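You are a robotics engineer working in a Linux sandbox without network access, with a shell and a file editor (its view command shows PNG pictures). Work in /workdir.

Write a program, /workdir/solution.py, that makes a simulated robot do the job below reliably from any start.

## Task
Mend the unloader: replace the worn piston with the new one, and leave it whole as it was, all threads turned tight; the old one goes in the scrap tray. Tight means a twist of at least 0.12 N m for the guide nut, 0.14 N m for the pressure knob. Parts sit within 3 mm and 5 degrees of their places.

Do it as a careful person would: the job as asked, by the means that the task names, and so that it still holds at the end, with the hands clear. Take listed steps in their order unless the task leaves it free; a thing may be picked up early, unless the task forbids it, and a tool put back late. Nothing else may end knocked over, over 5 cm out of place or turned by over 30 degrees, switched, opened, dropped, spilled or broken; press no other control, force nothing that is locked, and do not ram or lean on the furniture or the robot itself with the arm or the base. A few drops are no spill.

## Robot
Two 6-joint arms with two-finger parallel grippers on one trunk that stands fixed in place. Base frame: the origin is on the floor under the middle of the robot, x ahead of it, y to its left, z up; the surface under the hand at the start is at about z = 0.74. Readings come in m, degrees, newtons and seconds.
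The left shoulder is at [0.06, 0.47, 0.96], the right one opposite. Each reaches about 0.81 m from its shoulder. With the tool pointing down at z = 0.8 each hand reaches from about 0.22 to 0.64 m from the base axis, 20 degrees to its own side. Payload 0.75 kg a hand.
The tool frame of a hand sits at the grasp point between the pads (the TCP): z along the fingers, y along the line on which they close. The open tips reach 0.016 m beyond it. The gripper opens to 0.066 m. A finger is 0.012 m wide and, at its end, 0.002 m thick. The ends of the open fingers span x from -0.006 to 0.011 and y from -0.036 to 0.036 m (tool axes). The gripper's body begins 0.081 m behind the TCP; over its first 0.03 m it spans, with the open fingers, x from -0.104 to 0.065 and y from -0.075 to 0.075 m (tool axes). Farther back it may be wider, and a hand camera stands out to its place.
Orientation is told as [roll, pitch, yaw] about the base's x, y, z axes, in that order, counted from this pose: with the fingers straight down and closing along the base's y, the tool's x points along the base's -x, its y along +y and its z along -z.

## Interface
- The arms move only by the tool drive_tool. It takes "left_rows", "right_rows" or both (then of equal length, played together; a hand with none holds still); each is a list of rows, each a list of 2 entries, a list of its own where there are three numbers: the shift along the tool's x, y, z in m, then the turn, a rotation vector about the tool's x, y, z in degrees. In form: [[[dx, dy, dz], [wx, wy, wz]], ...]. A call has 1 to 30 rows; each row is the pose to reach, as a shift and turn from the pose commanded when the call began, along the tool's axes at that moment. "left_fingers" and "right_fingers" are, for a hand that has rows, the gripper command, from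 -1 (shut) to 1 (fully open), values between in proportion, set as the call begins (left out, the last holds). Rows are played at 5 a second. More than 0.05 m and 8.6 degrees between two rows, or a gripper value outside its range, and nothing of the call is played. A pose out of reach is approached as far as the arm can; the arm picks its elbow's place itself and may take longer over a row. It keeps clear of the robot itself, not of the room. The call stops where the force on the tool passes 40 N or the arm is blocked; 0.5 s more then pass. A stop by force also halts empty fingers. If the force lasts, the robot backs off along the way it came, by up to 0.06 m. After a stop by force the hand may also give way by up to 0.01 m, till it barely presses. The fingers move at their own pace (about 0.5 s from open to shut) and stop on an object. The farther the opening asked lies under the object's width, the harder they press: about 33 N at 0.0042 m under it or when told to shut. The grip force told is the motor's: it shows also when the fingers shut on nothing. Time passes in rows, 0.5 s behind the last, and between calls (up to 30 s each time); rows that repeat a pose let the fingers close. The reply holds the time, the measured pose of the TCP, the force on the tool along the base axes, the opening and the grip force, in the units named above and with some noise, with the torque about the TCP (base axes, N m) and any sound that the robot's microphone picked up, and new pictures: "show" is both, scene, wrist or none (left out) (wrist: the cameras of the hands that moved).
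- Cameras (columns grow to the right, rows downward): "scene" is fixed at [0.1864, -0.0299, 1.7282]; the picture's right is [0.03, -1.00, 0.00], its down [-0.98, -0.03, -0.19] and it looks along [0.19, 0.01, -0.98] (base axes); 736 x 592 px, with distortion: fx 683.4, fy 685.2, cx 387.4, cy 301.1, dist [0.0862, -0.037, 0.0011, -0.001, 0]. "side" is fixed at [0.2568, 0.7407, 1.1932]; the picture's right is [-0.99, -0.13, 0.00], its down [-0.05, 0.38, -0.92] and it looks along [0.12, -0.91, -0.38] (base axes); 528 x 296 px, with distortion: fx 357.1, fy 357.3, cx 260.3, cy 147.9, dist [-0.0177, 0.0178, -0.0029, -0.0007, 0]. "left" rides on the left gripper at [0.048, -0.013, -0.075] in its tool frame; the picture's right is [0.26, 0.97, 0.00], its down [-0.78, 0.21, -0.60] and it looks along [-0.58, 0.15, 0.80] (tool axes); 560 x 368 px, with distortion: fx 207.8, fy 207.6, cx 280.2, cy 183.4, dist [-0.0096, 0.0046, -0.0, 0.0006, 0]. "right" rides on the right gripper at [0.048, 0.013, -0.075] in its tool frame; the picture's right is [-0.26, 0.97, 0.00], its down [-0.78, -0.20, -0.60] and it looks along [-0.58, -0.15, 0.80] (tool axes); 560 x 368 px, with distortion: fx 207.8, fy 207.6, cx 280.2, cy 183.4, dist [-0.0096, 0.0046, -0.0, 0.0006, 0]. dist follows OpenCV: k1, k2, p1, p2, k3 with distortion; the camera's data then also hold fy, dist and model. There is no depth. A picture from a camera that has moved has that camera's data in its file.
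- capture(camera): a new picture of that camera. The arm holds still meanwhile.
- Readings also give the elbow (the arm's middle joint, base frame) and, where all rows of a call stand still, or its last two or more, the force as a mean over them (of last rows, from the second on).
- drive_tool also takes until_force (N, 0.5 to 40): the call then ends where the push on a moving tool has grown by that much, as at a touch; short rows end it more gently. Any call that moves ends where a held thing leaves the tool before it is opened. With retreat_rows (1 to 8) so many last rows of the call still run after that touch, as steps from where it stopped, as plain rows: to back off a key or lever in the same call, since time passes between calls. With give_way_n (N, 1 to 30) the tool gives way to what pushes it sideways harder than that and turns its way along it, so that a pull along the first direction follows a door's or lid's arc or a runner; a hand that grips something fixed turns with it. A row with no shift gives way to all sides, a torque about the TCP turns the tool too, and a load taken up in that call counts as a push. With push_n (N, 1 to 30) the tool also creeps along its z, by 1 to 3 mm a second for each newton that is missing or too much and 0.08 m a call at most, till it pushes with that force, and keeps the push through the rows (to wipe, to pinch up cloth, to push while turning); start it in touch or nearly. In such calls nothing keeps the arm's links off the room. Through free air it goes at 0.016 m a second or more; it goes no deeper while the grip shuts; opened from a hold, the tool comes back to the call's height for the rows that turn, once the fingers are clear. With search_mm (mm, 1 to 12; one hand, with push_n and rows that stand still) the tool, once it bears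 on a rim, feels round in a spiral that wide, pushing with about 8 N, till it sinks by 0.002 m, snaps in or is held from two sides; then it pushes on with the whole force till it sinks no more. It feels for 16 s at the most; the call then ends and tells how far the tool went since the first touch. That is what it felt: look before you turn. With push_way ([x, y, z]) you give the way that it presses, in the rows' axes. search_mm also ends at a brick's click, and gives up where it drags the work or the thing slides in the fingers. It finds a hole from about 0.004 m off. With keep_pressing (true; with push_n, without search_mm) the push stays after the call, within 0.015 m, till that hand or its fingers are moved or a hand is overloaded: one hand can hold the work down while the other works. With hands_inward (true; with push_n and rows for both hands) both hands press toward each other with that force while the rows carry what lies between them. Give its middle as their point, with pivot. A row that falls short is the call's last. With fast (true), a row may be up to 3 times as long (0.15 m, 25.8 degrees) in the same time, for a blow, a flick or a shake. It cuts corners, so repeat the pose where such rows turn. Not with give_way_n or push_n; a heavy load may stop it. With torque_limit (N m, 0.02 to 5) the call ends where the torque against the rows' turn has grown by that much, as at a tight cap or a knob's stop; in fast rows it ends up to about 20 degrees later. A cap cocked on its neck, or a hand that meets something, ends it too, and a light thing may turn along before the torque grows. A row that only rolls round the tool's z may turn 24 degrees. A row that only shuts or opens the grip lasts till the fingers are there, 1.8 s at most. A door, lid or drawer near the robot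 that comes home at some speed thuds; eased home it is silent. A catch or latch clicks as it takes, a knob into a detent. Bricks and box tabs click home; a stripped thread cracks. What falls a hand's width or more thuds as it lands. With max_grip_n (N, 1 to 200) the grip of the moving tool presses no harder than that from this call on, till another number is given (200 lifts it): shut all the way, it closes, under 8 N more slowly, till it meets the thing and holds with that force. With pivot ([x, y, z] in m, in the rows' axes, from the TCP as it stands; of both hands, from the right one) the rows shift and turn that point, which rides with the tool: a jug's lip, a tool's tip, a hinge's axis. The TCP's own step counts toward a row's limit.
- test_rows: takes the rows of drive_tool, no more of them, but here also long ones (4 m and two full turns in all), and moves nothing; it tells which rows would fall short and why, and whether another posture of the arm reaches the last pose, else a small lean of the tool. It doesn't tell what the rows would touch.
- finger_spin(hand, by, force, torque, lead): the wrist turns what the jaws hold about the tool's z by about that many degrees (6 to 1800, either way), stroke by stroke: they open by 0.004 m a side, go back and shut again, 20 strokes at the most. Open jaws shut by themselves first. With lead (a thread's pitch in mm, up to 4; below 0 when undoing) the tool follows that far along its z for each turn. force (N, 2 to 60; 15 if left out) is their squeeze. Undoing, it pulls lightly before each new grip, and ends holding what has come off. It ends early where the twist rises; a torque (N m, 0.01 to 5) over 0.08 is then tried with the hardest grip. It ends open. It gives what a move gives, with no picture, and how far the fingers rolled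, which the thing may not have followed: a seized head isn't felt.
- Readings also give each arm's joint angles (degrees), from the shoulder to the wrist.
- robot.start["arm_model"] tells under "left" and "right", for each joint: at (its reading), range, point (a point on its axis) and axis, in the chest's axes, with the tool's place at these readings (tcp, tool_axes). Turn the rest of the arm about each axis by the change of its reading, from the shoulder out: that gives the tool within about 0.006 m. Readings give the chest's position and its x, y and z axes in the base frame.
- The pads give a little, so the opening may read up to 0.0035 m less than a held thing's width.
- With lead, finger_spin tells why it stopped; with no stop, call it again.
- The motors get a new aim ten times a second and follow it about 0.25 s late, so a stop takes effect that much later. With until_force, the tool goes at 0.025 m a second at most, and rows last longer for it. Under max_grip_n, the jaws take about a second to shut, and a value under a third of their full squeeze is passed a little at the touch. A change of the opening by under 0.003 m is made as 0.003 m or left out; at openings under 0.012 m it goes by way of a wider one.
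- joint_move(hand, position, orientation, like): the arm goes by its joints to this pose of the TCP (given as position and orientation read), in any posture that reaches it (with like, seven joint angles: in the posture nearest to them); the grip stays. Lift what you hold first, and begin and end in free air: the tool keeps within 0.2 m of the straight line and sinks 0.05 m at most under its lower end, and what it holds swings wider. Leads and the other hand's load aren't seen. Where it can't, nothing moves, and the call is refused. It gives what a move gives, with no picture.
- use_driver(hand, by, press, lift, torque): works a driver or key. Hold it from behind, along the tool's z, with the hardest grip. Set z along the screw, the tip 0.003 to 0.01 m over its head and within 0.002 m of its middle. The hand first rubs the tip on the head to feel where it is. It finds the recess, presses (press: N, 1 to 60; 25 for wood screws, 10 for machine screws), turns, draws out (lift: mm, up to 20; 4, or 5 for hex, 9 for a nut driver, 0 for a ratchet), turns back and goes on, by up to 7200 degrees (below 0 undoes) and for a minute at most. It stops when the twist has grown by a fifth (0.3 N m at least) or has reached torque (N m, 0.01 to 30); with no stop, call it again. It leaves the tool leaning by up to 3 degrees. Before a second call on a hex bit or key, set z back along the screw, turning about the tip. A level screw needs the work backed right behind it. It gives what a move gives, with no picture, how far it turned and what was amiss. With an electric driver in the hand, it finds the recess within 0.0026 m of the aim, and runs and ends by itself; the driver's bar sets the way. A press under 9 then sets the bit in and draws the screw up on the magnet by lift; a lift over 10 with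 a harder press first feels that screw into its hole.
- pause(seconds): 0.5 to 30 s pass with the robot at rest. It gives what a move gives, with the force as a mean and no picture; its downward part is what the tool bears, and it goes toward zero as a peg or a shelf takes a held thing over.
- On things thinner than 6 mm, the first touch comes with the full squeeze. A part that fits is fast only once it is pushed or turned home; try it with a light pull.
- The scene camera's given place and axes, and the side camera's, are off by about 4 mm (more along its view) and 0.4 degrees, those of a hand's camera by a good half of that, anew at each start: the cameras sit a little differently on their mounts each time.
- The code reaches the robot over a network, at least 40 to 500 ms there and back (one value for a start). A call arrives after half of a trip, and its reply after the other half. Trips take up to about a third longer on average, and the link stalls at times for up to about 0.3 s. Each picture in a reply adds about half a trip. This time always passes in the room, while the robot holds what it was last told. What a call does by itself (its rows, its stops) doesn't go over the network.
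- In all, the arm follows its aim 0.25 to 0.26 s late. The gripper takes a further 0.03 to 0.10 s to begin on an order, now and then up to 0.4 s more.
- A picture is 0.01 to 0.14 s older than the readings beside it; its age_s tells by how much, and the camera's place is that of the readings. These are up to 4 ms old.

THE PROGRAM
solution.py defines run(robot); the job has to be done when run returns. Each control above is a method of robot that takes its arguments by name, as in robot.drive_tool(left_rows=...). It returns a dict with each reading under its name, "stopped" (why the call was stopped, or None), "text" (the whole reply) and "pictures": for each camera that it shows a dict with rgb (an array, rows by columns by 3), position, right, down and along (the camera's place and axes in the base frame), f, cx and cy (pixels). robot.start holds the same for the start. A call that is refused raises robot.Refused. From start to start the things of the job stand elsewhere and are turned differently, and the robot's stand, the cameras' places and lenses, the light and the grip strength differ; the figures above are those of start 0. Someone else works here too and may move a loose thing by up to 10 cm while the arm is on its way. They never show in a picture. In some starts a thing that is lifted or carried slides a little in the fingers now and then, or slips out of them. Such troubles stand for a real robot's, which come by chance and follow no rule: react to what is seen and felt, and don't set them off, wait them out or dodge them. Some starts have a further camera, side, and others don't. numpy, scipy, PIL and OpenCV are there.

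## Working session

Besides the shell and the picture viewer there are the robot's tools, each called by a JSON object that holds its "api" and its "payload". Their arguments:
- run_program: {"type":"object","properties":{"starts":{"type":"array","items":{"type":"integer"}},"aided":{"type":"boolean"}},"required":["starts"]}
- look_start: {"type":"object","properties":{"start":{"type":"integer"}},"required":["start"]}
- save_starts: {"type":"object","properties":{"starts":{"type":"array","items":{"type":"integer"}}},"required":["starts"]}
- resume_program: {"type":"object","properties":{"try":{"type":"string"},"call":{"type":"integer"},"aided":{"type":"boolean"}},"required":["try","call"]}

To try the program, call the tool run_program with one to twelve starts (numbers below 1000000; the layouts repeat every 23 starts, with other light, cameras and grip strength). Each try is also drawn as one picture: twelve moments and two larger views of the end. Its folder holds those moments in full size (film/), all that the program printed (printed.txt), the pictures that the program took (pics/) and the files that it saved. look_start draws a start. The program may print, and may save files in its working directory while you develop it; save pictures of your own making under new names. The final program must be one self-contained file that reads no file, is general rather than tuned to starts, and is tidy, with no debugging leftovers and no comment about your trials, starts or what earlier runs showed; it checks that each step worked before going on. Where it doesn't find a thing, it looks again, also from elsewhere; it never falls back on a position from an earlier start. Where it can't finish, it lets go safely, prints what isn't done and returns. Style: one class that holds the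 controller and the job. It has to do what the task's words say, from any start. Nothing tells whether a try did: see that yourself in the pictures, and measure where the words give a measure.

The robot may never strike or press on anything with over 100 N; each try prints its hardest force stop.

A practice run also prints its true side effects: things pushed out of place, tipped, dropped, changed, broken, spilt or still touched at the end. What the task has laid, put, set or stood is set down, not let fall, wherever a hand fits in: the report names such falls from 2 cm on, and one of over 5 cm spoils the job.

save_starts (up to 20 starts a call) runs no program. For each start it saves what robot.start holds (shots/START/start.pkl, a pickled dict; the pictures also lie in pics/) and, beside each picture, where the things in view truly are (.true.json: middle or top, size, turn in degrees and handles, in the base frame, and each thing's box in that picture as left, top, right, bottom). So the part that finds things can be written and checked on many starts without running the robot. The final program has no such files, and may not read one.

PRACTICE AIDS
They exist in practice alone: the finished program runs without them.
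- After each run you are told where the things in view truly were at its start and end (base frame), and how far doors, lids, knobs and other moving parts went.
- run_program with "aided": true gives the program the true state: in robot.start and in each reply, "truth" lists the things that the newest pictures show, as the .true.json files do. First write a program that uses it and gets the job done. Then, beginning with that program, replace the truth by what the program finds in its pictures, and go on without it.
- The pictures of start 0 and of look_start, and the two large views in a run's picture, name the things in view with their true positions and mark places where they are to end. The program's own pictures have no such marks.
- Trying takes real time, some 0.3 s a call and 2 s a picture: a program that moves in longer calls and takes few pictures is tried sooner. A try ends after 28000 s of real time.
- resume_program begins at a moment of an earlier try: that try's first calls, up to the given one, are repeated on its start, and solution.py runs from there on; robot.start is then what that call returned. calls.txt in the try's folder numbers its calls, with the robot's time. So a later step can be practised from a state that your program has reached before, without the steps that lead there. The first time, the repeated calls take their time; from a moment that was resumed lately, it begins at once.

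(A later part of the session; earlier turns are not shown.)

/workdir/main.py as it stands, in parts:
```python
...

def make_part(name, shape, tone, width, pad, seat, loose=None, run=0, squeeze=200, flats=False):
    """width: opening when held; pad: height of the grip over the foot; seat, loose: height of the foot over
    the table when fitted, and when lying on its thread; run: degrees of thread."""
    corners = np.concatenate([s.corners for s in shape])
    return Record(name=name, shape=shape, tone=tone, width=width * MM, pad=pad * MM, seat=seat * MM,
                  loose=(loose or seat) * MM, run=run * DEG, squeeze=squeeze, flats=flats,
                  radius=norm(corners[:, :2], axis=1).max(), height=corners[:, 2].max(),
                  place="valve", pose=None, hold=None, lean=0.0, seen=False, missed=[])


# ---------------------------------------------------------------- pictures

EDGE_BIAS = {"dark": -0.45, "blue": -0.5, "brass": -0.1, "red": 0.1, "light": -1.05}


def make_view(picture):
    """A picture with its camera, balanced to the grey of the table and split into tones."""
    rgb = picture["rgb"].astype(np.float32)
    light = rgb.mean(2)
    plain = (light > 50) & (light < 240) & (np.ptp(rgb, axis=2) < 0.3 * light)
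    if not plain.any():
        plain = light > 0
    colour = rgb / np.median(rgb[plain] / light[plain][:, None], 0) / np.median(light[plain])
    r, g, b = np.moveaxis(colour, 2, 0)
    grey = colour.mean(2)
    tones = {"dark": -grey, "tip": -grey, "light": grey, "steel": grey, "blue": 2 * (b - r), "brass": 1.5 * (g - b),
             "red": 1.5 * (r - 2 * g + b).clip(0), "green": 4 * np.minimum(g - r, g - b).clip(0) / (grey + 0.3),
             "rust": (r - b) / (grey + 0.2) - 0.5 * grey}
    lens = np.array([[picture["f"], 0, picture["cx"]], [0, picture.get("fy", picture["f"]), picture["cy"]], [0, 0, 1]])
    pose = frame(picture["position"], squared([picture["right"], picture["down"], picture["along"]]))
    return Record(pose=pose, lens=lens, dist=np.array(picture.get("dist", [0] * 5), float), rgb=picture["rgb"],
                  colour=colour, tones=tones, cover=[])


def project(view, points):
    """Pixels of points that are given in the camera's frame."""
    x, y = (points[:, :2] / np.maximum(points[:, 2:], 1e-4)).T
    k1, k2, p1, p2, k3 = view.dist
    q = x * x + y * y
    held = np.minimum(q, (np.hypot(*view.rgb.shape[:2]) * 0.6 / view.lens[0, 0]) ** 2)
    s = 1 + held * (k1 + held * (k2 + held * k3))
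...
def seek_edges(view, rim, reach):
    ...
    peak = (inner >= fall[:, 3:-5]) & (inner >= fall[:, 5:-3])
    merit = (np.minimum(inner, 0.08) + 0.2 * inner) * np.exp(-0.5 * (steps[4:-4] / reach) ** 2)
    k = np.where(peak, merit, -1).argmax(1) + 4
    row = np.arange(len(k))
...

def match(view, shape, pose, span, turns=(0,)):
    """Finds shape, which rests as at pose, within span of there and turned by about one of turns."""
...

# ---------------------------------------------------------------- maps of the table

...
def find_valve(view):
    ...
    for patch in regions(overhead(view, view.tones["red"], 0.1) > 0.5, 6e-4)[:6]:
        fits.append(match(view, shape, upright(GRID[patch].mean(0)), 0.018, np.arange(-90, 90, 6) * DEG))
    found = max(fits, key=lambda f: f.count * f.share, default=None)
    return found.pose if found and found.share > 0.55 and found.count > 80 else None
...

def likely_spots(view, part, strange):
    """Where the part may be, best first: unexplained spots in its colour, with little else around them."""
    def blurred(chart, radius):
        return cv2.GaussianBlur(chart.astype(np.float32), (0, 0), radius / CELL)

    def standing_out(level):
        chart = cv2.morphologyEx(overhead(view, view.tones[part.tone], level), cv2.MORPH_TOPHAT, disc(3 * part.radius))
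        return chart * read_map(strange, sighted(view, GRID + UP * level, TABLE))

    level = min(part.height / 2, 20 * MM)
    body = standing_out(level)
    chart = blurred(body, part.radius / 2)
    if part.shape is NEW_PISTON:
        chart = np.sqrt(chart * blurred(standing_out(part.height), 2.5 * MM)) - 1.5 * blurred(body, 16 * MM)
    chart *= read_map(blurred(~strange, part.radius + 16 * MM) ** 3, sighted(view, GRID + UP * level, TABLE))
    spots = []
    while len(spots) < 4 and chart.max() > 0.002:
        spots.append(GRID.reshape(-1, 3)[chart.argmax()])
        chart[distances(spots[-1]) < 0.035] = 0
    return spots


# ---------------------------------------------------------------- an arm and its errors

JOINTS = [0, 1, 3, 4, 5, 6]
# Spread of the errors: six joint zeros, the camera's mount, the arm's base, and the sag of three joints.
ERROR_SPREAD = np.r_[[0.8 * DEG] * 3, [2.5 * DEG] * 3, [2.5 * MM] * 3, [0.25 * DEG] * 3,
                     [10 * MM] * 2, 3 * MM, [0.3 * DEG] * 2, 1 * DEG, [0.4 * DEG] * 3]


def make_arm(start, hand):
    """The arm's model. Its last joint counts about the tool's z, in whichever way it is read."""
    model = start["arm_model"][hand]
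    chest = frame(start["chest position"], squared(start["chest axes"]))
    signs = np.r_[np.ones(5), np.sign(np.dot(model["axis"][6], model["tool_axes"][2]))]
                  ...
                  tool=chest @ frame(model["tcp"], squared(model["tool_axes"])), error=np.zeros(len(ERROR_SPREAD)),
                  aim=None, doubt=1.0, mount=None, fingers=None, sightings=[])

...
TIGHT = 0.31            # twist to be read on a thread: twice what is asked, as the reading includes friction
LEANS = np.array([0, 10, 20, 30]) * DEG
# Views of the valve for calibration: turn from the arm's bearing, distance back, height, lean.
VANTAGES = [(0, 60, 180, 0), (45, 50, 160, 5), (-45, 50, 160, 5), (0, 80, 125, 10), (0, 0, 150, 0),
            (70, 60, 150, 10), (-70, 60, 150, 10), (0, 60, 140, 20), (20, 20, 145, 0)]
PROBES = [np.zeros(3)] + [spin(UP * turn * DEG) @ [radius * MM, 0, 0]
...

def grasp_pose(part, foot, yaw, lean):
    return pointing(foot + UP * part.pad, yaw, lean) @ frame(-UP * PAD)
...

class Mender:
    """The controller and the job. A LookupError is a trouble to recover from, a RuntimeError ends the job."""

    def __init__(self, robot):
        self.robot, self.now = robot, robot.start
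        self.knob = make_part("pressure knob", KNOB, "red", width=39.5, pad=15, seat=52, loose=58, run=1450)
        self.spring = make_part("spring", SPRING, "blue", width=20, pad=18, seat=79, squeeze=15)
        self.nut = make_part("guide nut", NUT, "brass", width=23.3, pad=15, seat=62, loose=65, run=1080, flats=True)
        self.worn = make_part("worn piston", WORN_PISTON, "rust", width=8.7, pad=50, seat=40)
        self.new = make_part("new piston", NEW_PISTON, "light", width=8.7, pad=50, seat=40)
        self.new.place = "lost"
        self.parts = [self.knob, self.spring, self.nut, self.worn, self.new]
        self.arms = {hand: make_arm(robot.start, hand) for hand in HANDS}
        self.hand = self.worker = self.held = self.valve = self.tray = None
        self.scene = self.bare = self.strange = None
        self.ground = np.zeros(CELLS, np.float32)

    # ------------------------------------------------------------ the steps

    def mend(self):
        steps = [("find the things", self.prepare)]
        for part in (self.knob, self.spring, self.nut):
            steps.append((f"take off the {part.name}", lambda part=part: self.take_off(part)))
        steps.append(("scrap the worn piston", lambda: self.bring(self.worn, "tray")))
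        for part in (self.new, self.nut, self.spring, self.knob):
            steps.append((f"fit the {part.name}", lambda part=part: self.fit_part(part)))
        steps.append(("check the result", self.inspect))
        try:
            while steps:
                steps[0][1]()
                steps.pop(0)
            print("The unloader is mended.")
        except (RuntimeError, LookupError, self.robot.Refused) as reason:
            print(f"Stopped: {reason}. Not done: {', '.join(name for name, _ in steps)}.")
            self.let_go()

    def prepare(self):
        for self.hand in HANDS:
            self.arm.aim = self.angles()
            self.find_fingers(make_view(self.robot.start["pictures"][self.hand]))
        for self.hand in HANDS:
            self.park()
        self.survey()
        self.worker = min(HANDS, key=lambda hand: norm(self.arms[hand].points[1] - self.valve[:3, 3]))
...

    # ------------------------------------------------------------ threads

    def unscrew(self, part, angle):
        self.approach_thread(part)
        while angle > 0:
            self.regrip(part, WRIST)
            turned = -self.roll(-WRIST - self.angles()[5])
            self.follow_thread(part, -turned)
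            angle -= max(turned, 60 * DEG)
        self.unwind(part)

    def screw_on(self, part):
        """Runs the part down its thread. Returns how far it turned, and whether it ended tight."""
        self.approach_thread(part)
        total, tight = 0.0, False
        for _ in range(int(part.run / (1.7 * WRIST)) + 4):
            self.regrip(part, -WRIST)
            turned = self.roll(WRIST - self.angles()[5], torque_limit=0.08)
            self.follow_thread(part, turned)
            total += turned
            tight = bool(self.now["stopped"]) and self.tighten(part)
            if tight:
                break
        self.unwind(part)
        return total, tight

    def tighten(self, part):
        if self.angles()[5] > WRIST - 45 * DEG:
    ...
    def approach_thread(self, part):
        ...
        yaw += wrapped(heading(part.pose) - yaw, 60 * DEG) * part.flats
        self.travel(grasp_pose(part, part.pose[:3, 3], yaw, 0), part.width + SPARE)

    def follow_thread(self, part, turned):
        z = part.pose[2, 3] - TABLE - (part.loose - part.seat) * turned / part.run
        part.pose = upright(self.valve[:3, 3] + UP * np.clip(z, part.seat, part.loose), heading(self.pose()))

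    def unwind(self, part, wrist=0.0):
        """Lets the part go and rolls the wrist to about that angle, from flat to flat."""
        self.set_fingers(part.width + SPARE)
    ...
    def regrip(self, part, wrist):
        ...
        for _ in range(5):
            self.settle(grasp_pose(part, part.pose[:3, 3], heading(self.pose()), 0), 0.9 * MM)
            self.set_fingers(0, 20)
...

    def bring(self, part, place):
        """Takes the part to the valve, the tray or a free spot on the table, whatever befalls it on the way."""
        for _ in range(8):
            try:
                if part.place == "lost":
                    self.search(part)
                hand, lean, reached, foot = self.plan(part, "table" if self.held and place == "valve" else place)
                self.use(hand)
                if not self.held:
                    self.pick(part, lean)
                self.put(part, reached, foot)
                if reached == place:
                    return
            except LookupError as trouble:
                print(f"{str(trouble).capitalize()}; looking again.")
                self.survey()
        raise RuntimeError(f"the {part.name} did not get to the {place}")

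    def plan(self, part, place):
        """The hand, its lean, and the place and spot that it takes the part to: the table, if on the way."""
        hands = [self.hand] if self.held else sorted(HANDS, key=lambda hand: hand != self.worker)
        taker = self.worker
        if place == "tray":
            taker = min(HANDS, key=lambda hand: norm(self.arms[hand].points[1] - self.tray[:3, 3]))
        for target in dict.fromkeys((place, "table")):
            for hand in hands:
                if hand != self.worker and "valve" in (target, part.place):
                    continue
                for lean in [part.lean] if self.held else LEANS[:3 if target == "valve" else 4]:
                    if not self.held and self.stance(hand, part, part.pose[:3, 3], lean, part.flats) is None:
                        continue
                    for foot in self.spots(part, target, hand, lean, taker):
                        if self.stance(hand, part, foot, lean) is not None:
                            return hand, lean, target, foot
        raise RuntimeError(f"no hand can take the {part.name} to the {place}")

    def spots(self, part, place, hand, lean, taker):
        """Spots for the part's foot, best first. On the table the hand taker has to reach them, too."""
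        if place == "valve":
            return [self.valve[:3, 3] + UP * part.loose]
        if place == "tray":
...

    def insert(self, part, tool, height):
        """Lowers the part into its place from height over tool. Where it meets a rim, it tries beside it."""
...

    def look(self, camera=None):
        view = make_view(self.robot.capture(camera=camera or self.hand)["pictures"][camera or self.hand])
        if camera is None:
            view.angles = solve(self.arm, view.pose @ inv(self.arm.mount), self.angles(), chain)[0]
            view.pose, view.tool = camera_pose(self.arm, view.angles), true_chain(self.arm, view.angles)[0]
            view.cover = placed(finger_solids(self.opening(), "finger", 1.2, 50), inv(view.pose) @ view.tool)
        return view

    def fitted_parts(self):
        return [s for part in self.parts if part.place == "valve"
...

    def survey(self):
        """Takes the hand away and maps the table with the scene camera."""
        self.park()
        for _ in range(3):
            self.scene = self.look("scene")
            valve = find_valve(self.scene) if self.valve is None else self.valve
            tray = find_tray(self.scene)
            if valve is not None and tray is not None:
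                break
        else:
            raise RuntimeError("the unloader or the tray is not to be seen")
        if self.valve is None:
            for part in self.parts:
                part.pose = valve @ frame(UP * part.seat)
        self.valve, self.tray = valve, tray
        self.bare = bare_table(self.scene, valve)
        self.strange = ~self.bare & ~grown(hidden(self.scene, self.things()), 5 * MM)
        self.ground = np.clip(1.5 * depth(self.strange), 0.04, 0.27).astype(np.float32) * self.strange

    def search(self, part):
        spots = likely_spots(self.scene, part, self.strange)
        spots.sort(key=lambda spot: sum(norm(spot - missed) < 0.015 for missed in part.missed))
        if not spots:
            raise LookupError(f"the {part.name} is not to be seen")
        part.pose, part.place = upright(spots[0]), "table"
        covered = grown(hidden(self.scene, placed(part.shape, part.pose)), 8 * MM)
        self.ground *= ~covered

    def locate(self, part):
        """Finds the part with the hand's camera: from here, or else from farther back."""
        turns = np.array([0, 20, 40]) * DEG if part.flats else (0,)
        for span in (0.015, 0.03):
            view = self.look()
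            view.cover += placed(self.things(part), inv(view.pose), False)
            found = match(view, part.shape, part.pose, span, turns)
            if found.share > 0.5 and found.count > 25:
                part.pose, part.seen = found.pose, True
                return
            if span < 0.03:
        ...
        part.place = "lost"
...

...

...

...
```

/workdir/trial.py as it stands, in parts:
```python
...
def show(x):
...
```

View /workdir/v/a.jpg

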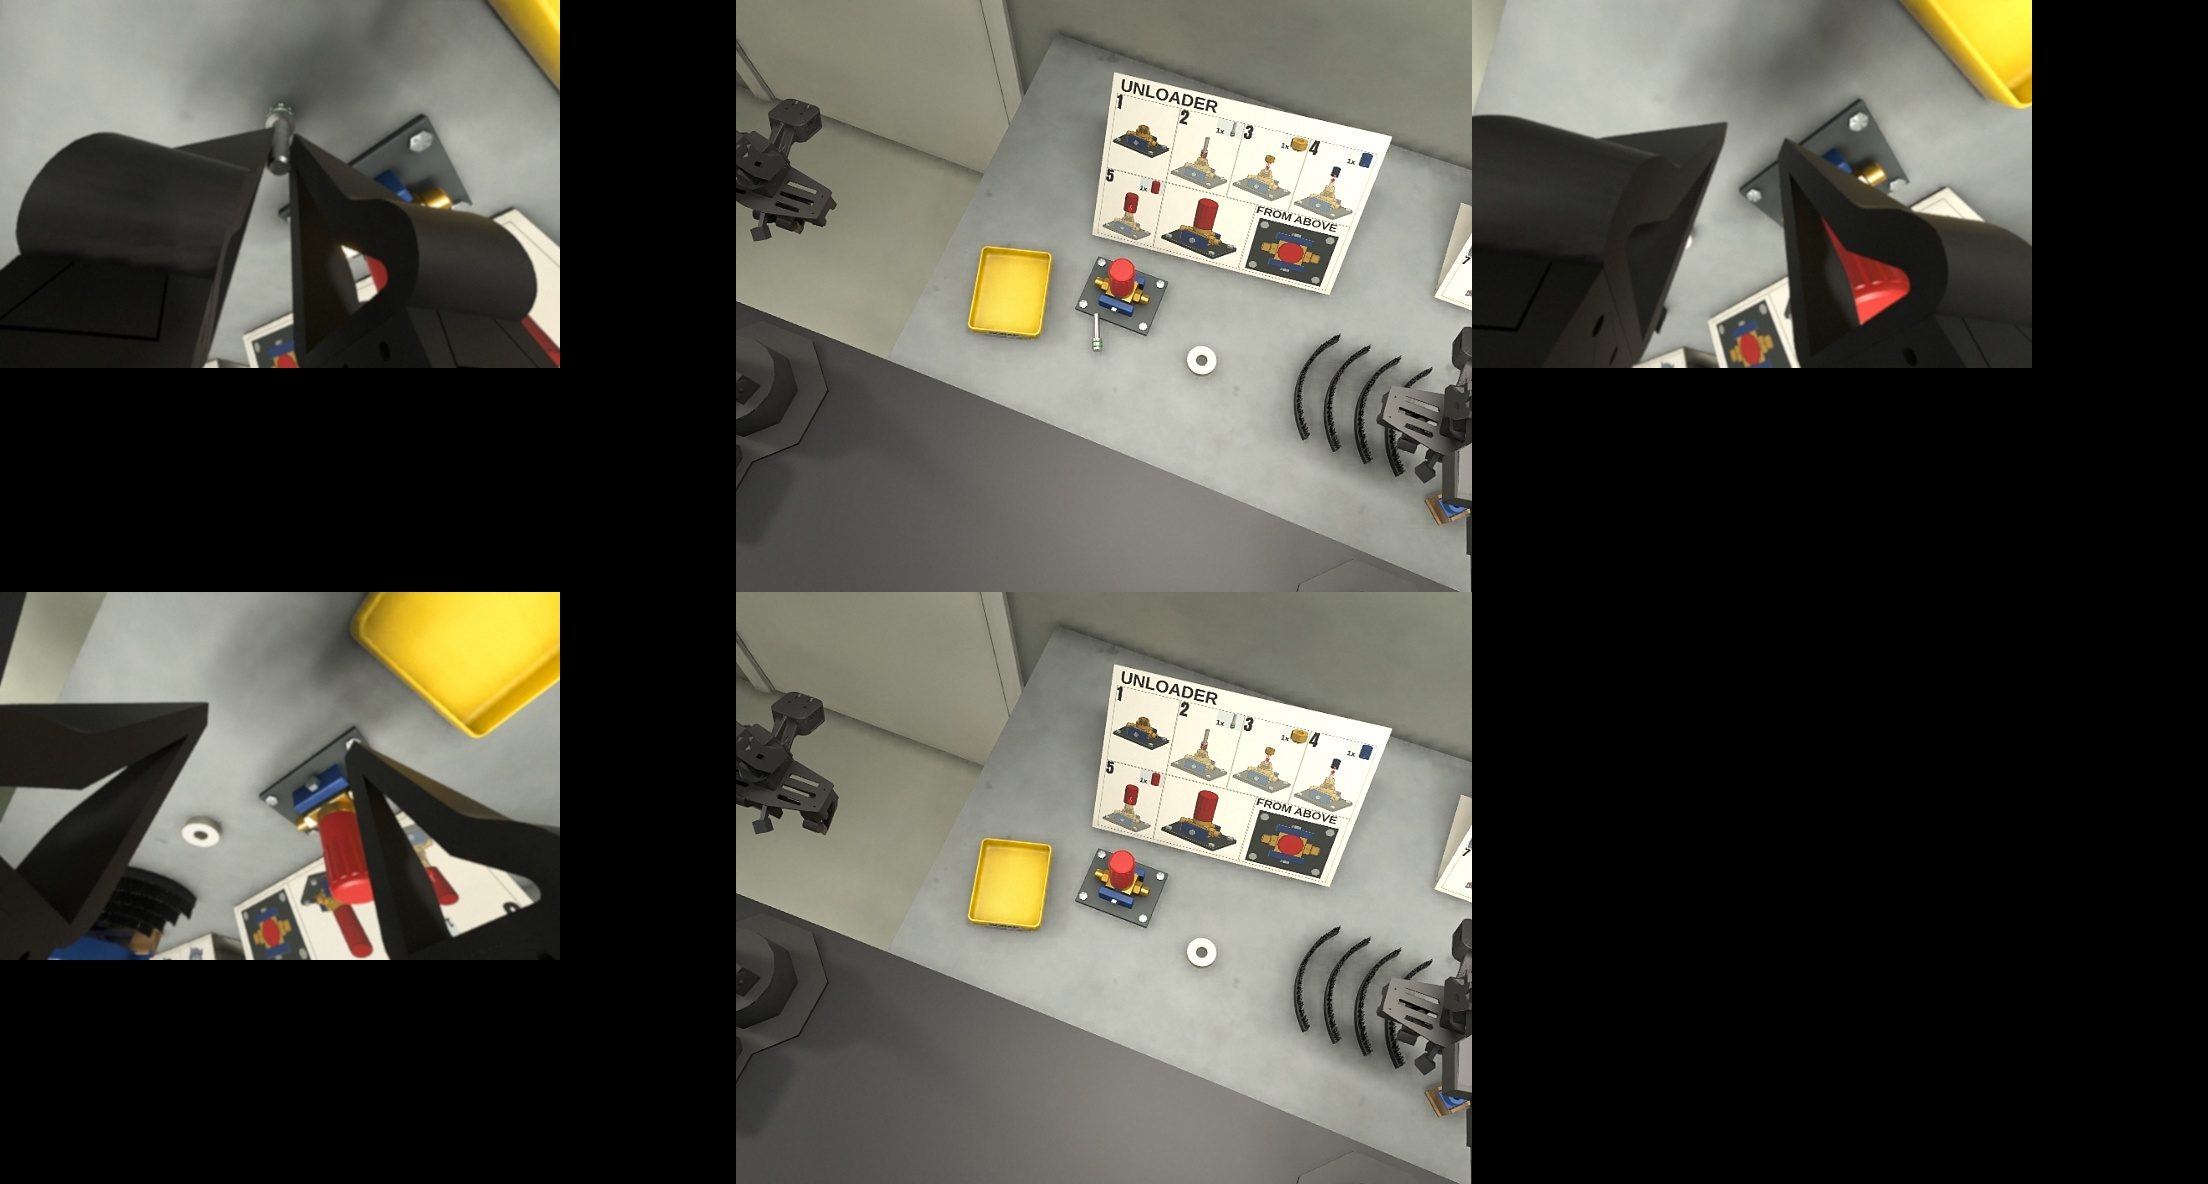

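```bash
cd /workdir && python - <<'E'
import re,glob,numpy as np
for f in sorted(glob.glob('runs/022*/dev.txt')):
    out=[]
    for l in open(f):
        m=re.search(r'\[(\d+) .*check_hold.*fit n(\d+) ([\d.]+) x\[(.*?)\] est \[(.*?)\].*true \[(.*?)\] yaw \S+ tilt (\d+) z \[(.*?)\]',l)
        if m:
            x=np.array(m[4].split(),float); e=np.array(m[5].split(),float); t=np.array(m[6].split(),float); z=np.array(m[8].split(),float)
            if e[2]>5: out.append('%s:%.2f dz%.0f/%.0f t%s'%(m[1],float(m[3]),x[2],z[0]-e[2],m[7]))
    print(f[9:16],' | '.join(out[:7]))
E
```

```text
start10 30:0.22 dz-5/-23 t2 | 39:0.15 dz-2/-25 t8 | 48:0.12 dz-1/-25 t13 | 56:0.12 dz-1/-24 t18 | 64:0.10 dz0/-22 t27
start13 25:0.81 dz-1/-2 t0 | 57:0.64 dz-3/3 t1 | 60:0.69 dz-0/3 t0
start14 26:0.72 dz-2/0 t0 | 39:0.75 dz-1/1 t0 | 42:0.72 dz-1/2 t1 | 58:0.76 dz-1/1 t1 | 61:0.67 dz-0/2 t0
start16 24:0.71 dz-1/0 t1 | 38:0.71 dz-0/1 t1 | 41:0.74 dz-0/1 t1 | 57:0.65 dz-1/1 t1 | 60:0.72 dz-0/2 t0
start17 24:0.84 dz2/-2 t0 | 38:0.77 dz-0/0 t0 | 41:0.86 dz2/-2 t1 | 57:0.85 dz-0/0 t1 | 60:0.85 dz2/-1 t1
start18 30:0.71 dz-1/1 t0 | 45:0.68 dz-1/2 t0 | 48:0.68 dz-0/1 t0 | 61:0.67 dz-1/1 t0 | 64:0.67 dz0/1 t0
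start19 28:0.85 dz-1/0 t1 | 40:0.75 dz0/-0 t1 | 43:0.82 dz1/-2 t1 | 57:0.74 dz-0/1 t0 | 60:0.83 dz0/0 t1
start2/ 23:0.80 dz0/0 t1 | 52:0.68 dz-0/-0 t1 | 55:0.67 dz-0/1 t1 | 68:0.68 dz-0/0 t1 | 71:0.67 dz-0/-0 t1
start20 24:0.85 dz1/-1 t0 | 53:0.66 dz0/-0 t1 | 56:0.71 dz0/-1 t1 | 68:0.62 dz-1/1 t0 | 71:0.66 dz0/1 t0
start3/ 34:0.93 dz-0/1 t0 | 48:0.88 dz-1/1 t0 | 51:0.90 dz-0/1 t1 | 76:0.90 dz1/-1 t0
start5/ 25:0.72 dz-1/1 t1 | 39:0.61 dz-0/-0 t1 | 42:0.63 dz-0/0 t1 | 67:0.68 dz-0/0 t0
start8/ 43:0.68 dz-4/-0 t0 | 58:0.70 dz0/-0 t1 | 61:0.74 dz-0/0 t1 | 78:0.73 dz0/-0 t1 | 81:0.72 dz0/-0 t1
```

```bash
cd /workdir && cp main.py main_v1.py && python - <<'E'
s=open('main.py').read()
def rep(old,new,cnt=1):
    global s
    assert s.count(old)>=1,old
    s=s.replace(old,new)
def between(a,b,new):
    global s
    i=s.index(a); j=s.index(b,i); s=s[:i]+new+s[j:]

between('def make_part(','# ---------------------------------------------------------------- pictures','''def make_part(name, shape, tone, width, pad, seat, loose=None, run=0, squeeze=200, flats=False):
    """width: opening when held; pad: height of the grip over the foot; seat, loose: height of the foot over
    the table when fitted, and when lying on its thread; run: degrees of thread."""
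    corners = np.concatenate([s.corners for s in shape])
    return Record(name=name, shape=shape, tone=tone, width=width * MM, pad=pad * MM, seat=seat * MM,
                  loose=(loose or seat) * MM, run=run * DEG, squeeze=squeeze, flats=flats, corners=corners,
                  radius=norm(corners[:, :2], axis=1).max(), height=corners[:, 2].max(),
                  place="valve", pose=None, turned=0.0, missed=0)


def on_end(pose):
    return abs(pose[2, 2]) > 0.7


def standing(pose):
    return pose[2, 2] > 0.7


def middle(part, pose):
    return carry(pose, UP * part.height / 2)


def resting(part, axes, spot):
    """The part at rest on spot, on an end or on its side, whichever is nearest to axes."""
    level = axes[:, 2] * (UP if on_end(axes) else 1 - UP)
    level /= norm(level)
    centre = spot + UP * (part.height / 2 if on_end(axes) else part.radius)
    return frame(centre - level * part.height / 2, spin(np.cross(axes[:, 2], level)) @ axes)


def attitudes(part, spot):
    """The ways in which the part may rest on spot, in groups: standing, lying, and upside down."""
    def turned(yaws, tilt, roll=0):
        return [resting(part, spin(UP * yaw * DEG) @ spin([0, tilt * DEG, 0]) @ spin(UP * roll * DEG), spot)
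                for yaw in yaws]

    yaws = (0, 20, 40) if part.flats else (0,)
    groups = [turned(yaws, 0), turned(range(0, 360, 15), 90, 30)]
    return groups + [turned(yaws, 180)] * bool(part.run)


''')

between('def match(','# ---------------------------------------------------------------- maps','''def match(view, shape, poses, span):
    """Finds shape, which rests about as at one of poses, within span of there."""
    grid = np.linspace(-span, span, 25)
    slides = np.array([frame(view.pose[:3, :3].T @ [a, b, 0]) for a in grid for b in grid])
    slack = 1e-5 if on_end(poses[0]) else 0.05
    spread = [0.01, 0.01, slack * 0.03, slack, slack, 0.2 if len(poses) > 1 else 1e-5]
    fits = []
    for guess in best_guesses(view, shape, poses, slides, 3):
        level = upright(guess[:3, 3])
        found = fit(view, placed(shape, inv(level) @ guess), level, spread)
        found.pose = found.pose @ inv(level) @ guess
        fits.append(found)
    return max(fits, key=merit)


def merit(found):
    return found.count * found.share


''')
rep('''    merit = (np.minimum(inner, 0.08) + 0.2 * inner) * np.exp(-0.5 * (steps[4:-4] / reach) ** 2)
    k = np.where(peak, merit, -1).argmax(1) + 4''','''    worth = (np.minimum(inner, 0.08) + 0.2 * inner) * np.exp(-0.5 * (steps[4:-4] / reach) ** 2)
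    k = np.where(peak, worth, -1).argmax(1) + 4''')
rep('''        fits.append(match(view, shape, upright(GRID[patch].mean(0)), 0.018, np.arange(-90, 90, 6) * DEG))
    found = max(fits, key=lambda f: f.count * f.share, default=None)''','''        fits.append(match(view, shape, [upright(GRID[patch].mean(0), yaw * DEG) for yaw in range(-90, 90, 6)], 0.018))
    found = max(fits, key=merit, default=None)''')

between('def likely_spots(','# ---------------------------------------------------------------- an arm','''def blurred(chart, radius):
    return cv2.GaussianBlur(chart.astype(np.float32), (0, 0), radius / CELL)


def peaks(chart, least, count=3, apart=0.035):
    spots = []
    while len(spots) < count and chart.max() > least:
        spots.append(GRID.reshape(-1, 3)[chart.argmax()])
        chart = np.where(distances(spots[-1]) < apart, least, chart)
    return spots


def piston_spots(view, strange):
    """Where the new piston may stand, best first: bright at both ends, unexplained, with little else around."""
    def bright(level):
        chart = cv2.morphologyEx(overhead(view, view.tones["light"], level), cv2.MORPH_TOPHAT, disc(26 * MM))
        return chart * read_map(strange, sighted(view, GRID + UP * level, TABLE))

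    body = bright(20 * MM)
    chart = np.sqrt(blurred(body, 4.3 * MM) * blurred(bright(64 * MM), 2.5 * MM)) - 1.5 * blurred(body, 16 * MM)
    return peaks(chart * read_map(blurred(~strange, 25 * MM) ** 3, sighted(view, GRID + UP * 20 * MM, TABLE)), 0.002)


def fresh_spots(view, first, part, known):
    """Spots in the part's colour that have appeared since the view first, and are none of the known solids."""
    changed = cv2.GaussianBlur(np.abs(view.colour - first.colour).max(2), (0, 0), 1) > 0.12
    chart = overhead(view, (view.tones[part.tone] + 0.1).clip(0, 0.5) * changed, part.radius)
    chart *= read_map(~grown(hidden(view, known), 4 * MM), sighted(view, GRID + UP * part.radius, TABLE))
    return peaks(blurred(chart, 5 * MM) * np.exp(-distances(part.pose[:3, 3]) / 0.3), 0.02)


''')

between('def grasp_pose(','class Mender','''def grasp_pose(part, yaw, lean=0.0):
    """The tool's pose for taking the part where it rests."""
    point = carry(part.pose, UP * part.pad)
    point[2] = max(point[2], TABLE + 10 * MM)
    return pointing(point, yaw, lean) @ frame(-UP * PAD)


def gripped(tool, pose):
    """How a part at pose sits in the tool's frame once the fingers have squared and centred it."""
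    hold = inv(tool) @ pose
    across, axis = np.array([0, 1, 0]), hold[:3, 2] * [1, 0, 1]
    return frame(hold[:3, 3] * [1, 0, 1], squared([np.cross(across, axis), across, axis]))


def room(pose, points, heights):
    """The least height of points, which ride on pose, over what is under them."""
    points = carry(pose, points)
    return (points[:, 2] - TABLE - read_map(heights, points)).min()


''')
rep('''LEANS = np.array([0, 10, 20, 30]) * DEG
''','''LEANS = np.array([0, 10, 20, 30]) * DEG
TURNS = np.array([0, 20, -20, 40, -40, 60, -60, 80, -80, 100, -100]) * DEG
FORTH, BACK = 48 * DEG, -42 * DEG   # leaning from one of these to the other tips a part by a quarter turn
''')

between('''    def __init__(self, robot):''','''    # ------------------------------------------------------------ threads''','''    def __init__(self, robot):
        self.robot, self.now = robot, robot.start
        self.knob = make_part("pressure knob", KNOB, "red", width=39.5, pad=15, seat=52, loose=58, run=1450)
        self.spring = make_part("spring", SPRING, "blue", width=20, pad=13, seat=79, squeeze=15)
        self.nut = make_part("guide nut", NUT, "brass", width=23.3, pad=15, seat=62, loose=65, run=1080, flats=True)
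        self.worn = make_part("worn piston", WORN_PISTON, "rust", width=8.7, pad=38, seat=40)
        self.new = make_part("new piston", NEW_PISTON, "green", width=8.7, pad=38, seat=40)
        self.new.place = "lost"
        self.parts = [self.knob, self.spring, self.nut, self.worn, self.new]
        self.arms = {hand: make_arm(robot.start, hand) for hand in HANDS}
        self.hand = self.worker = self.valve = self.tray = None
        self.held = self.hold = self.lean = self.grip = None
        self.dangle = 0.0
        self.first = self.scene = self.bare = self.strange = None
        self.ground = np.zeros(CELLS, np.float32)

    # ------------------------------------------------------------ the steps

    def mend(self):
        steps = [("find the things", self.prepare)]
        for part in (self.knob, self.spring, self.nut):
            steps.append((f"take off the {part.name}", lambda part=part: self.take_off(part)))
        steps.append(("scrap the worn piston", lambda: self.bring(self.worn, "tray")))
        for part in (self.new, self.nut, self.spring, self.knob):
            steps.append((f"fit the {part.name}", lambda part=part: self.fit_part(part)))
        steps.append(("check the result", self.inspect))
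        try:
            while steps:
                self.persist(steps[0][1])
                steps.pop(0)
            print("The unloader is mended.")
        except (RuntimeError, self.robot.Refused) as reason:
            print(f"Stopped: {reason}. Not done: {', '.join(name for name, _ in steps)}.")
            self.let_go()

    def persist(self, step):
        """Does the step. After a trouble it looks at the table anew and takes the step up again."""
        for attempt in range(8):
            try:
                if attempt:
                    self.withdraw()
                    self.survey()
                return step()
            except LookupError as trouble:
                print(f"Trouble: {trouble}.")
        raise RuntimeError("the troubles do not end")

    def prepare(self):
        for self.hand in HANDS:
            if self.arm.mount is None:
                self.find_fingers(make_view(self.robot.start["pictures"][self.hand]))
        for self.hand in HANDS:
            self.park()
        self.survey()
        self.worker = self.nearest_hand(self.valve[:3, 3])
        self.search(self.new)

    def take_off(self, part):
        if part.run and part.turned > 0:
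            self.unscrew(part, part.turned + 100 * DEG)
        self.bring(part, "table")

    def fit_part(self, part):
        for _ in range(3):
            if part.place != "valve":
                self.bring(part, "valve")
            if not part.run or self.screw_on(part) and part.turned > 0.7 * part.run:
                return
            print(f"The {part.name} did not run down its thread; it comes off again.")
            self.take_off(part)
        raise RuntimeError(f"the {part.name} does not take its thread")

    def inspect(self):
        self.survey()
        inside = (np.abs(carry(inv(self.tray), GRID)[..., :2]) < [0.054, 0.069]).all(2)
        if not regions(inside & (overhead(self.scene, self.scene.tones["brass"], 0.01) < 0.3), 5e-5):
            self.worn.place = "lost"
            self.bring(self.worn, "tray")
            self.park()

    def withdraw(self):
        if self.held:
            self.lift()
        else:
            self.set_fingers(max(self.opening(), min(self.opening() + SPARE, 0.04)))

    def let_go(self):
        """Sets down what is held and takes the hand away."""
        try:
            if self.held:
                self.persist(lambda: self.held and self.bring(self.held, "table"))
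            self.set_fingers(0.066)
            self.park()
        except (RuntimeError, LookupError, self.robot.Refused) as reason:
            print(f"The hand is not clear: {reason}.")

''')
rep('''place="valve", pose=None, turned=0.0, missed=0)''','''place="valve", pose=None, turned=run * DEG, missed=0)''')

between('''    def unscrew(self''','''    def tighten(''','''    def unscrew(self, part, angle):
        self.approach_thread(part)
        while angle > 0:
            self.regrip(part, WRIST)
            turned = -self.roll(-WRIST - self.angles()[5])
            self.follow_thread(part, -turned)
            angle -= max(turned, 60 * DEG)
        self.unwind(part)

    def screw_on(self, part):
        """Runs the part down its thread. Returns whether it ended tight."""
        self.approach_thread(part)
        tight = False
        for _ in range(int(part.run / (1.7 * WRIST)) + 4):
            self.regrip(part, -WRIST)
            self.follow_thread(part, self.roll(WRIST - self.angles()[5], torque_limit=0.08))
            tight = bool(self.now["stopped"]) and self.tighten(part)
            if tight:
                break
        self.unwind(part)
        return tight

''')
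rep('''self.travel(grasp_pose(part, part.pose[:3, 3], yaw, 0), part.width + SPARE)''','''self.travel(grasp_pose(part, yaw), part.width + SPARE)''')
between('''    def follow_thread(''','''    def unwind(''','''    def follow_thread(self, part, turned):
        part.turned = np.clip(part.turned + turned, 0, part.run)
        z = part.loose - (part.loose - part.seat) * part.turned / part.run
        part.pose = upright(self.valve[:3, 3] + UP * z, heading(self.pose()))

''')
rep('''self.settle(grasp_pose(part, part.pose[:3, 3], heading(self.pose()), 0), 0.9 * MM)''','''self.settle(grasp_pose(part, heading(self.pose())), 0.9 * MM)''')

between('''    def bring(self''','''    def insert(''','''    def bring(self, part, place):
        """Takes the part to the valve, the tray or a free spot on the table, in as many moves as it needs."""
        seen = False
        for _ in range(12):
            if part.place == "lost":
                self.search(part)
            move = self.plan(part, "table" if self.held and place == "valve" else place)
            seen = seen and move.hand == self.hand and self.is_over(move.grasp)
            self.use(move.hand)
            if part.place == "table" and not seen:
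                self.travel(self.hover(part, move.grasp), part.width + SPARE)
                self.locate(part)
                seen = True
                continue
            if not self.held:
                self.pick(part, move.grasp, move.lean)
            self.put(part, move.place, move.spot)
            seen = False
            if move.place == place and (place == "tray" or standing(part.pose)):
                return
        raise RuntimeError(f"the {part.name} did not get to the {place}")

    def hover(self, part, grasp):
        return at_height(grasp, max(carry(part.pose, part.corners)[:, 2].max() + 0.03, grasp[2, 3] + 0.02))

    def is_over(self, grasp):
        return norm(gap(grasp, self.pose())[:2]) < 9 * MM and grasp[:3, 2] @ self.pose()[:3, 2] > 0.97

    def nearest_hand(self, point):
        return min(HANDS, key=lambda hand: norm(self.arms[hand].points[1] - point))

    def plan(self, part, place):
        """The next move: a hand, its grasp, and the place, spot and lean at which it lets go. It goes to the
        table where the part has to be stood up first or passed on to the other hand."""
        hands = [self.hand] if self.held else sorted(HANDS, key=lambda hand: hand != self.worker)
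        taker = self.nearest_hand(self.tray[:3, 3]) if place == "tray" else self.worker
        heights = self.heights(part)
        for target in dict.fromkeys((place, "table")):
            for tipping in (True, False):
                for hand in hands:
                    if hand != self.worker and "valve" in (target, part.place):
                        continue
                    ways = [(self.pose(), self.lean)] if self.held else self.grasps(hand, part, tipping, heights)
                    for grasp, lean in ways:
                        hold = self.hold if self.held else gripped(grasp, part.pose)
                        if target == "valve" and (lean > LEANS[2] or not standing(part.pose)):
                            continue
                        for spot in self.spots(part, target, hand, lean, taker):
                            if self.release(hand, part, hold, spot, lean, heights) is not None:
                                return Record(hand=hand, grasp=grasp, lean=lean, place=target, spot=spot)
        raise RuntimeError(f"no hand can take the {part.name} to the {place}")

    def grasps(self, hand, part, tipping, heights):
        """Poses in which the hand can take the part, each with the lean at which it is to let go: such as tip
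        the part by a quarter turn towards standing, or such as keep it as it is."""
        axis, ahead = part.pose[:3, 2], bearing(self.arms[hand], part.pose[:3, 3])
        top = ahead + wrapped(np.arctan2(axis[1], axis[0]) - ahead)
        yaws = ahead + TURNS if on_end(part.pose) else [top, ahead + wrapped(top + np.pi - ahead)]
        if part.flats and on_end(part.pose):
            yaws = ahead + wrapped(heading(part.pose) - ahead, 60 * DEG) + np.array([0, 60, -60]) * DEG
        if not tipping:
            ways = [(yaws, lean, lean) for lean in LEANS]
        elif on_end(part.pose):
            ways = [] if standing(part.pose) else [(yaws, BACK, FORTH), (yaws, FORTH, BACK)]
        else:
            ways = [(yaws[:1], BACK, FORTH), (yaws[1:], FORTH, BACK)]
        for yaws, lean, later in ways:
            grasp = self.stance(hand, part, [grasp_pose(part, yaw, lean) for yaw in yaws], heights)
            if grasp is not None:
                yield grasp, later

    def release(self, hand, part, hold, spot, lean, heights):
        """A pose in which the hand can leave the part on spot. A part that doesn't stand yet is left so that
        it can be tipped up."""
        def tippable(tool):
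            left = Record(**{**vars(part), "pose": tool @ hold})
            return any(True for _ in self.grasps(hand, left, True, heights))

        poses = [pointing(spot, bearing(self.arms[hand], spot) + turn, lean) @ hold for turn in TURNS]
        tools = (resting(part, pose[:3, :3], spot) @ inv(hold) for pose in poses)
        if not standing(poses[0]) and spot[2] == TABLE:
            tools = filter(tippable, tools)
        return self.stance(hand, part, list(tools), heights)

    def stance(self, hand, part, tools, heights):
        """The first of the poses that the hand can take up, well clear of all else or else just clear; or None."""
        arm, points = self.arms[hand], hand_points(part.width + SPARE)
        tips = points[:, 2] > 0.01
        for margin in (10 * MM, 2 * MM):
            for tool in tools:
                if (room(tool, points[~tips], heights) > margin and room(tool, points[tips], heights) > -2 * MM
                        and reaches(arm, tool) and reaches(arm, at_height(tool, HOVER))):
                    return tool
        return None

    def spots(self, part, place, hand, lean, taker):
        """Spots for the part, best first. On the table the hand taker has to reach them, too."""
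        if place == "valve":
            return [self.valve[:3, 3] + UP * part.loose]
        if place == "tray":
            within = np.abs(carry(inv(self.tray), GRID)[..., :2])
            score, allowed = -norm(within, axis=2), (within < [0.038, 0.053]).all(2)
        else:
            clear = depth(self.bare & (relief(self.things(part)) == 0)) - part.radius
            away = distances(self.valve[:3, 3])
            score = np.minimum(clear, 0.05) - 0.15 * away
            allowed = (clear > 0.015) & (away > 0.095) & (away < 0.26) & (GRID[..., 0] > 0.24)
            allowed &= self.within_reach(taker, LEANS[1])
        allowed &= self.within_reach(hand, lean if lean in LEANS else 0.0)
        return [spot + UP * TRAY_FLOOR * (place == "tray") for spot in peaks(np.where(allowed, score, -1), -1, 8, 0.02)]

    def within_reach(self, hand, lean):
        arm = self.arms[hand]
        if lean not in arm.ranges:
            yaw = bearing(arm, self.valve[:3, 3])
            poses = {radius: at_height(pointing(arm.points[1] + spin(UP * yaw)[:, 0] * radius, yaw, lean), HOVER)
                     for radius in np.arange(0.72, 0.4, -0.01)}
            arm.ranges[lean] = next((radius for radius, pose in poses.items() if reaches(arm, pose)), 0)
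        return distances(arm.points[1]) < arm.ranges[lean] - 3 * MM

    def pick(self, part, grasp, lean):
        self.travel(grasp, part.width + SPARE)
        self.settle(grasp, 0.8 * MM)
        self.set_fingers(0, part.squeeze)
        tool, fitted = self.pose(), part.place == "valve"
        if not -2.5 * MM < self.opening() - part.width < 4.5 * MM:
            self.set_fingers(part.width + SPARE)
            part.place = "lost"
            raise LookupError(f"the fingers did not shut on the {part.name}")
        self.held, self.hold, self.lean, self.grip = part, gripped(tool, part.pose), lean, self.opening()
        part.place, self.dangle = "hand", 0.0
        if not fitted:
            self.check_hold(resting=True)
        elif part.run:
            self.move(shifted(tool, UP * 8 * MM), free=False)
            if self.pose()[2, 3] < tool[2, 3] + 3 * MM:
                self.move(tool, free=False)
                self.held, part.place, part.turned = None, "valve", 100 * DEG
                self.set_fingers(part.width + SPARE)
                raise LookupError(f"the {part.name} is still on its thread")
        self.lift(tool)

    def lift(self, tool=None):
        """Raises the held part straight up, till it is seen to be clear of what is under it."""
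        part, tool = self.held, self.pose() if tool is None else tool
        floor = self.stack_top() if self.over_valve(tool @ self.hold) else TABLE + 0.022
        for attempt in range(4):
            lowest = carry(self.pose() @ self.hold, part.corners)[:, 2].min() - self.dangle
            if lowest < floor + 3 * MM:
                self.move(at_height(tool, self.pose()[2, 3] + floor + 8 * MM - lowest), 0.007, free=False)
            elif attempt:
                return
            self.check_hold()

    def over_valve(self, pose):
        return norm(gap(self.valve, pose)[:2]) < 0.025

    def put(self, part, place, spot):
        tool = self.release(self.hand, part, self.hold, spot, self.lean, self.heights(part))
        if tool is None:
            raise LookupError(f"there is no room for the {part.name}")
        over = self.stack_top() + 12 * MM - spot[2] if place == "valve" else 0.045
        self.travel(shifted(tool, UP * (over + self.dangle)))
        self.check_hold()
        pose = resting(part, (tool @ self.hold)[:3, :3], spot)
        tool = pose @ inv(self.hold)
        if place == "valve":
            self.insert(part, tool, self.stack_top() - spot[2] + self.dangle)
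        else:
            if place == "tray":
                self.check_tray(spot)
            self.move(shifted(tool, UP * (10 * MM + self.dangle)), 0.015)
            if self.sink(tool) > 12 * MM + self.dangle:
                raise LookupError(f"something is in the way of the {part.name}")
            pose[:2, 3] = (self.pose() @ self.hold)[:2, 3]
        part.pose, part.place, part.turned, part.missed, self.held = pose, place, 0.0, 0, None
        self.set_fingers(part.width + SPARE)

''')

between('''    def survey(self''','''    def check_tray(''','''    def survey(self):
        """Takes the hand away and maps the table with the scene camera."""
        self.park()
        self.scene = self.look("scene")
        if self.valve is None:
            valve, self.tray = self.sought(find_valve, "unloader"), self.sought(find_tray, "scrap tray")
            self.valve, self.first = valve, self.scene
            for part in self.parts:
                part.pose = valve @ frame(UP * part.seat)
        else:
            self.tray = self.sought(find_tray, "scrap tray")
        self.bare = bare_table(self.scene, self.valve)
        self.strange = ~self.bare & ~grown(hidden(self.scene, self.things()), 5 * MM)
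        self.ground = np.clip(1.5 * depth(self.strange), 0.04, 0.27).astype(np.float32) * self.strange

    def sought(self, finder, name):
        """What finder makes of the scene picture, or else of a new one, or of another camera's."""
        found = finder(self.scene)
        for camera in ("scene", "side", *HANDS):
            if found is None and camera in self.robot.start["pictures"]:
                found = finder(self.look(camera))
        if found is None:
            raise RuntimeError(f"the {name} is not to be seen")
        return found

    def search(self, part):
        """Finds a part: on the table by the scene picture, back on the valve, or around where it was last."""
        known = self.things() + placed(KNOB, self.valve @ frame(UP * self.knob.seat))
        spots = fresh_spots(self.scene, self.first, part, known[len(VALVE + TRAY):])
        if part is self.new:
            spots = piston_spots(self.scene, self.strange)[:1] + spots + piston_spots(self.scene, self.strange)[1:]
        if any(self.examine(part, spot) for spot in spots):
            return
        part.missed += 1
        if self.over_valve(part.pose) and part.missed % 2 and self.is_next(part):
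            part.place, part.pose = "valve", upright(self.valve[:3, 3] + UP * part.loose, heading(part.pose))
            return
        last = np.r_[part.pose[:2, 3], TABLE]
        around = [last + spin(UP * turn * DEG) @ [0.07, 0, 0] for turn in range(0, 360, 60)]
        if not any(self.examine(part, spot) for spot in [last] + around):
            raise (LookupError if part.missed < 3 else RuntimeError)(f"the {part.name} is not to be found")

    def is_next(self, part):
        """Whether the part could be the top of what is on the valve."""
        return all(other.seat < part.seat or part is self.knob for other in self.parts if other.place == "valve")

    def examine(self, part, spot):
        """Whether the hand's camera finds the part, in whatever attitude, near spot."""
        near = self.within_reach(self.worker, LEANS[3])[tuple(cells(spot))]
        self.use(self.worker if near else self.nearest_hand(spot))
        floor = relief(self.things(part))[tuple(cells(spot))]
        spot = spot + UP * (floor if floor < 0.01 else 0)
        for turn in (0, 50):
            self.travel(self.vantage(spot, turn * DEG, 35 * MM, 100 * MM, 0), 0.066)
            view = self.look(without=part)
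            found = max((match(view, part.shape, poses, 0.036) for poses in attitudes(part, spot)), key=merit)
            if found.share > 0.55 and found.count > 20:
                part.pose, part.place = found.pose, "table"
                self.unmap(part)
                return True
        return False

    def unmap(self, part):
        """Takes the part out of the map of unexplained things."""
        covered = grown(hidden(self.scene, placed(part.shape, part.pose)), 8 * MM)
        for region in regions(self.strange):
            if (region & covered).sum() > 0.4 * region.sum():
                covered |= region
        self.ground *= ~covered

    def locate(self, part):
        """Finds the part under the hand, resting as it did."""
        turns = np.array([0, 20, -20]) * DEG if part.flats or not on_end(part.pose) else [0]
        spot = middle(part, part.pose)
        poses = [upright(spot, turn) @ frame(-spot) @ part.pose for turn in turns]
        found = match(self.look(without=part), part.shape, poses, 0.015)
        if found.share < 0.5 or found.count < 20:
            part.place = "lost"
            raise LookupError(f"the {part.name} is not where it was")
        part.pose = found.pose

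    def check_hold(self, resting=False):
        """Measures how the part sits in the fingers: as before, or else slid down and swung about the pads.
        If it can't be made out, it is taken to dangle by up to its length."""
        part, view = self.held, self.look(without=self.held)
        pose = view.tool @ self.hold
        spread = [1.5 * MM, 0.7 * MM, 0.3 * MM, 1e-5, 1e-5, 1e-5]
        if not resting:
            spread = [0.7 * MM, 0.5 * MM, 2 * MM, 0.3 * DEG, 0.7 * DEG, 1e-5]
        found = fit(view, part.shape, pose, spread)
        if not resting and found.share < 0.85:
            pads = view.tool @ frame(UP * PAD)
            poses = [shifted(pads @ frame(axes=spin([0, swing * DEG, 0])) @ inv(pads) @ pose, -UP * slide * MM)
                     for slide in range(0, int((part.height - part.pad + PAD) / MM) + 1, 3)
                     for swing in range(-18, 19, 6)]
            nudges = np.array([frame(view.pose[:3, :3].T @ view.tool[:3, 0] * x * MM) for x in range(-4, 5)])
            for guess in best_guesses(view, part.shape, poses, nudges, 3):
                other = fit(view, part.shape, guess, [2 * MM, 0.5 * MM, 3 * MM, 0.3 * DEG, 4 * DEG, 1e-5])
                found = other if merit(other) > 1.3 * merit(found) + 2 else found
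        if found.share > 0.45 and found.count > 15:
            self.hold, self.dangle = inv(view.tool) @ found.pose, 0.0
        elif not resting:
            self.dangle = min(part.height - part.pad + PAD, 0.035)
        return found

''')
rep('''    def look(self, camera=None):
        view = make_view(self.robot.capture(camera=camera or self.hand)["pictures"][camera or self.hand])
''','''    def look(self, camera=None, without=None):
        """A new view; by default from the hand in use. Given a part, it knows what other things may hide it."""
        view = make_view(self.robot.capture(camera=camera or self.hand)["pictures"][camera or self.hand])
''')
rep('''inv(view.pose) @ view.tool)
        return view''','''inv(view.pose) @ view.tool)
        if without:
            view.cover += placed(self.things(without), inv(view.pose), False)
        return view''')
rep('''view.tool @ self.held.hold)''','''view.tool @ self.hold)''')
rep('''        self.arm.mount = view.pose = inv(self.reading()) @ view.pose''','''        self.arm.aim = self.angles()
        self.arm.mount = view.pose = inv(self.reading()) @ view.pose''')
rep('''self.travel(self.vantage(turn * DEG, back * MM, height * MM, lean * DEG), 0.066)''','''self.travel(self.vantage(self.valve[:3, 3], turn * DEG, back * MM, height * MM, lean * DEG), 0.066)''')
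between('''    def vantage(''','''        for step in range(40)''','''    def vantage(self, point, turn, back, height, lean):
        """A pose that faces point; where that is too far, it leans out more and then stays back."""
        ahead = bearing(self.arm, point)
        way, across = spin(UP * ahead)[:, :2].T
        wanted = pointing(point + UP * height - spin(UP * turn) @ way * back, ahead + turn, lean)
''')
rep('''aim=None, doubt=1.0, mount=None, fingers=None, sightings=[])''','''aim=None, doubt=1.0, mount=None, fingers=None, sightings=[], ranges={})''')
rep('''points = np.concatenate([points] + [carry(self.held.hold, s.corners) for s in self.held.shape])''','''points = np.r_[points, carry(self.hold, self.held.corners - UP * self.dangle)]''')
rep('''        if self.held and self.opening() < self.held.width / 2:
            part, self.held = self.held, None
            part.place = "lost"
''','''        if self.held and self.opening() < self.grip - 4.5 * MM:
            part, self.held = self.held, None
            part.place, part.pose = "lost", self.pose() @ self.hold
''')
open('main.py','w').write(s)

s=open('trial.py').read()
rep('''    def look(s,camera=None):
        v=super().look(camera);''','''    def look(s,camera=None,without=None):
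        v=super().look(camera,without);''')
rep('''parts=[(p.name,p.place,p.pose,p.hold) for p in s.parts])''','''parts=[(p.name,p.place,p.pose,s.hold) for p in s.parts])''')
rep("s.pose()@part.hold if s.held else part.pose","s.pose()@s.hold if s.held else part.pose")
rep("('place','pose','hold','lean','seen','missed')","('place','pose','turned','missed')")
rep("if name in('locate','check_hold','search'):","if name in('locate','check_hold','search','examine'):")
rep("'check_hold','search','sight_valve'","'check_hold','search','examine','lift','sight_valve'")
rep('''        if hasattr(x,'share')''','''        if hasattr(x,'spot'): return '%s lean %.0f>%.0f yaw %.0f %s %s'%(x.hand,np.degrees(np.arccos(-x.grasp[2,2])),np.degrees(x.lean),np.degrees(heading(x.grasp)),x.place,x.spot*1000)
        if hasattr(x,'share')''')
rep('''s.log('survey valve',s.valve[:2,3]*1000,'%.1f'%np.degrees(heading(s.valve)),'tray',s.rel(s.tray[:3,3]),'true',s.true('scrap tray'),[(p.name,s.true(p.name)) for p in s.parts if s.true(p.name)])''',
'''s.log('survey tray',s.rel(s.tray[:3,3])[:2],'true',(s.true('scrap tray') or '')[:14],'; '.join(p.name[:4]+s.true(p.name) for p in s.parts if s.true(p.name) and p.place!='valve'))''')
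open('trial.py','w').write(s)
E
python -c "import trial" && grep -n "is_next" -A3 main.py | head -20
```

```text
1079:        if self.over_valve(part.pose) and part.missed % 2 and self.is_next(part):
1080-            part.place, part.pose = "valve", upright(self.valve[:3, 3] + UP * part.loose, heading(part.pose))
1081-            return
1082-        last = np.r_[part.pose[:2, 3], TABLE]
--
1087:    def is_next(self, part):
1088-        """Whether the part could be the top of what is on the valve."""
1089-        return all(other.seat < part.seat or part is self.knob for other in self.parts if other.place == "valve")
1090-
```

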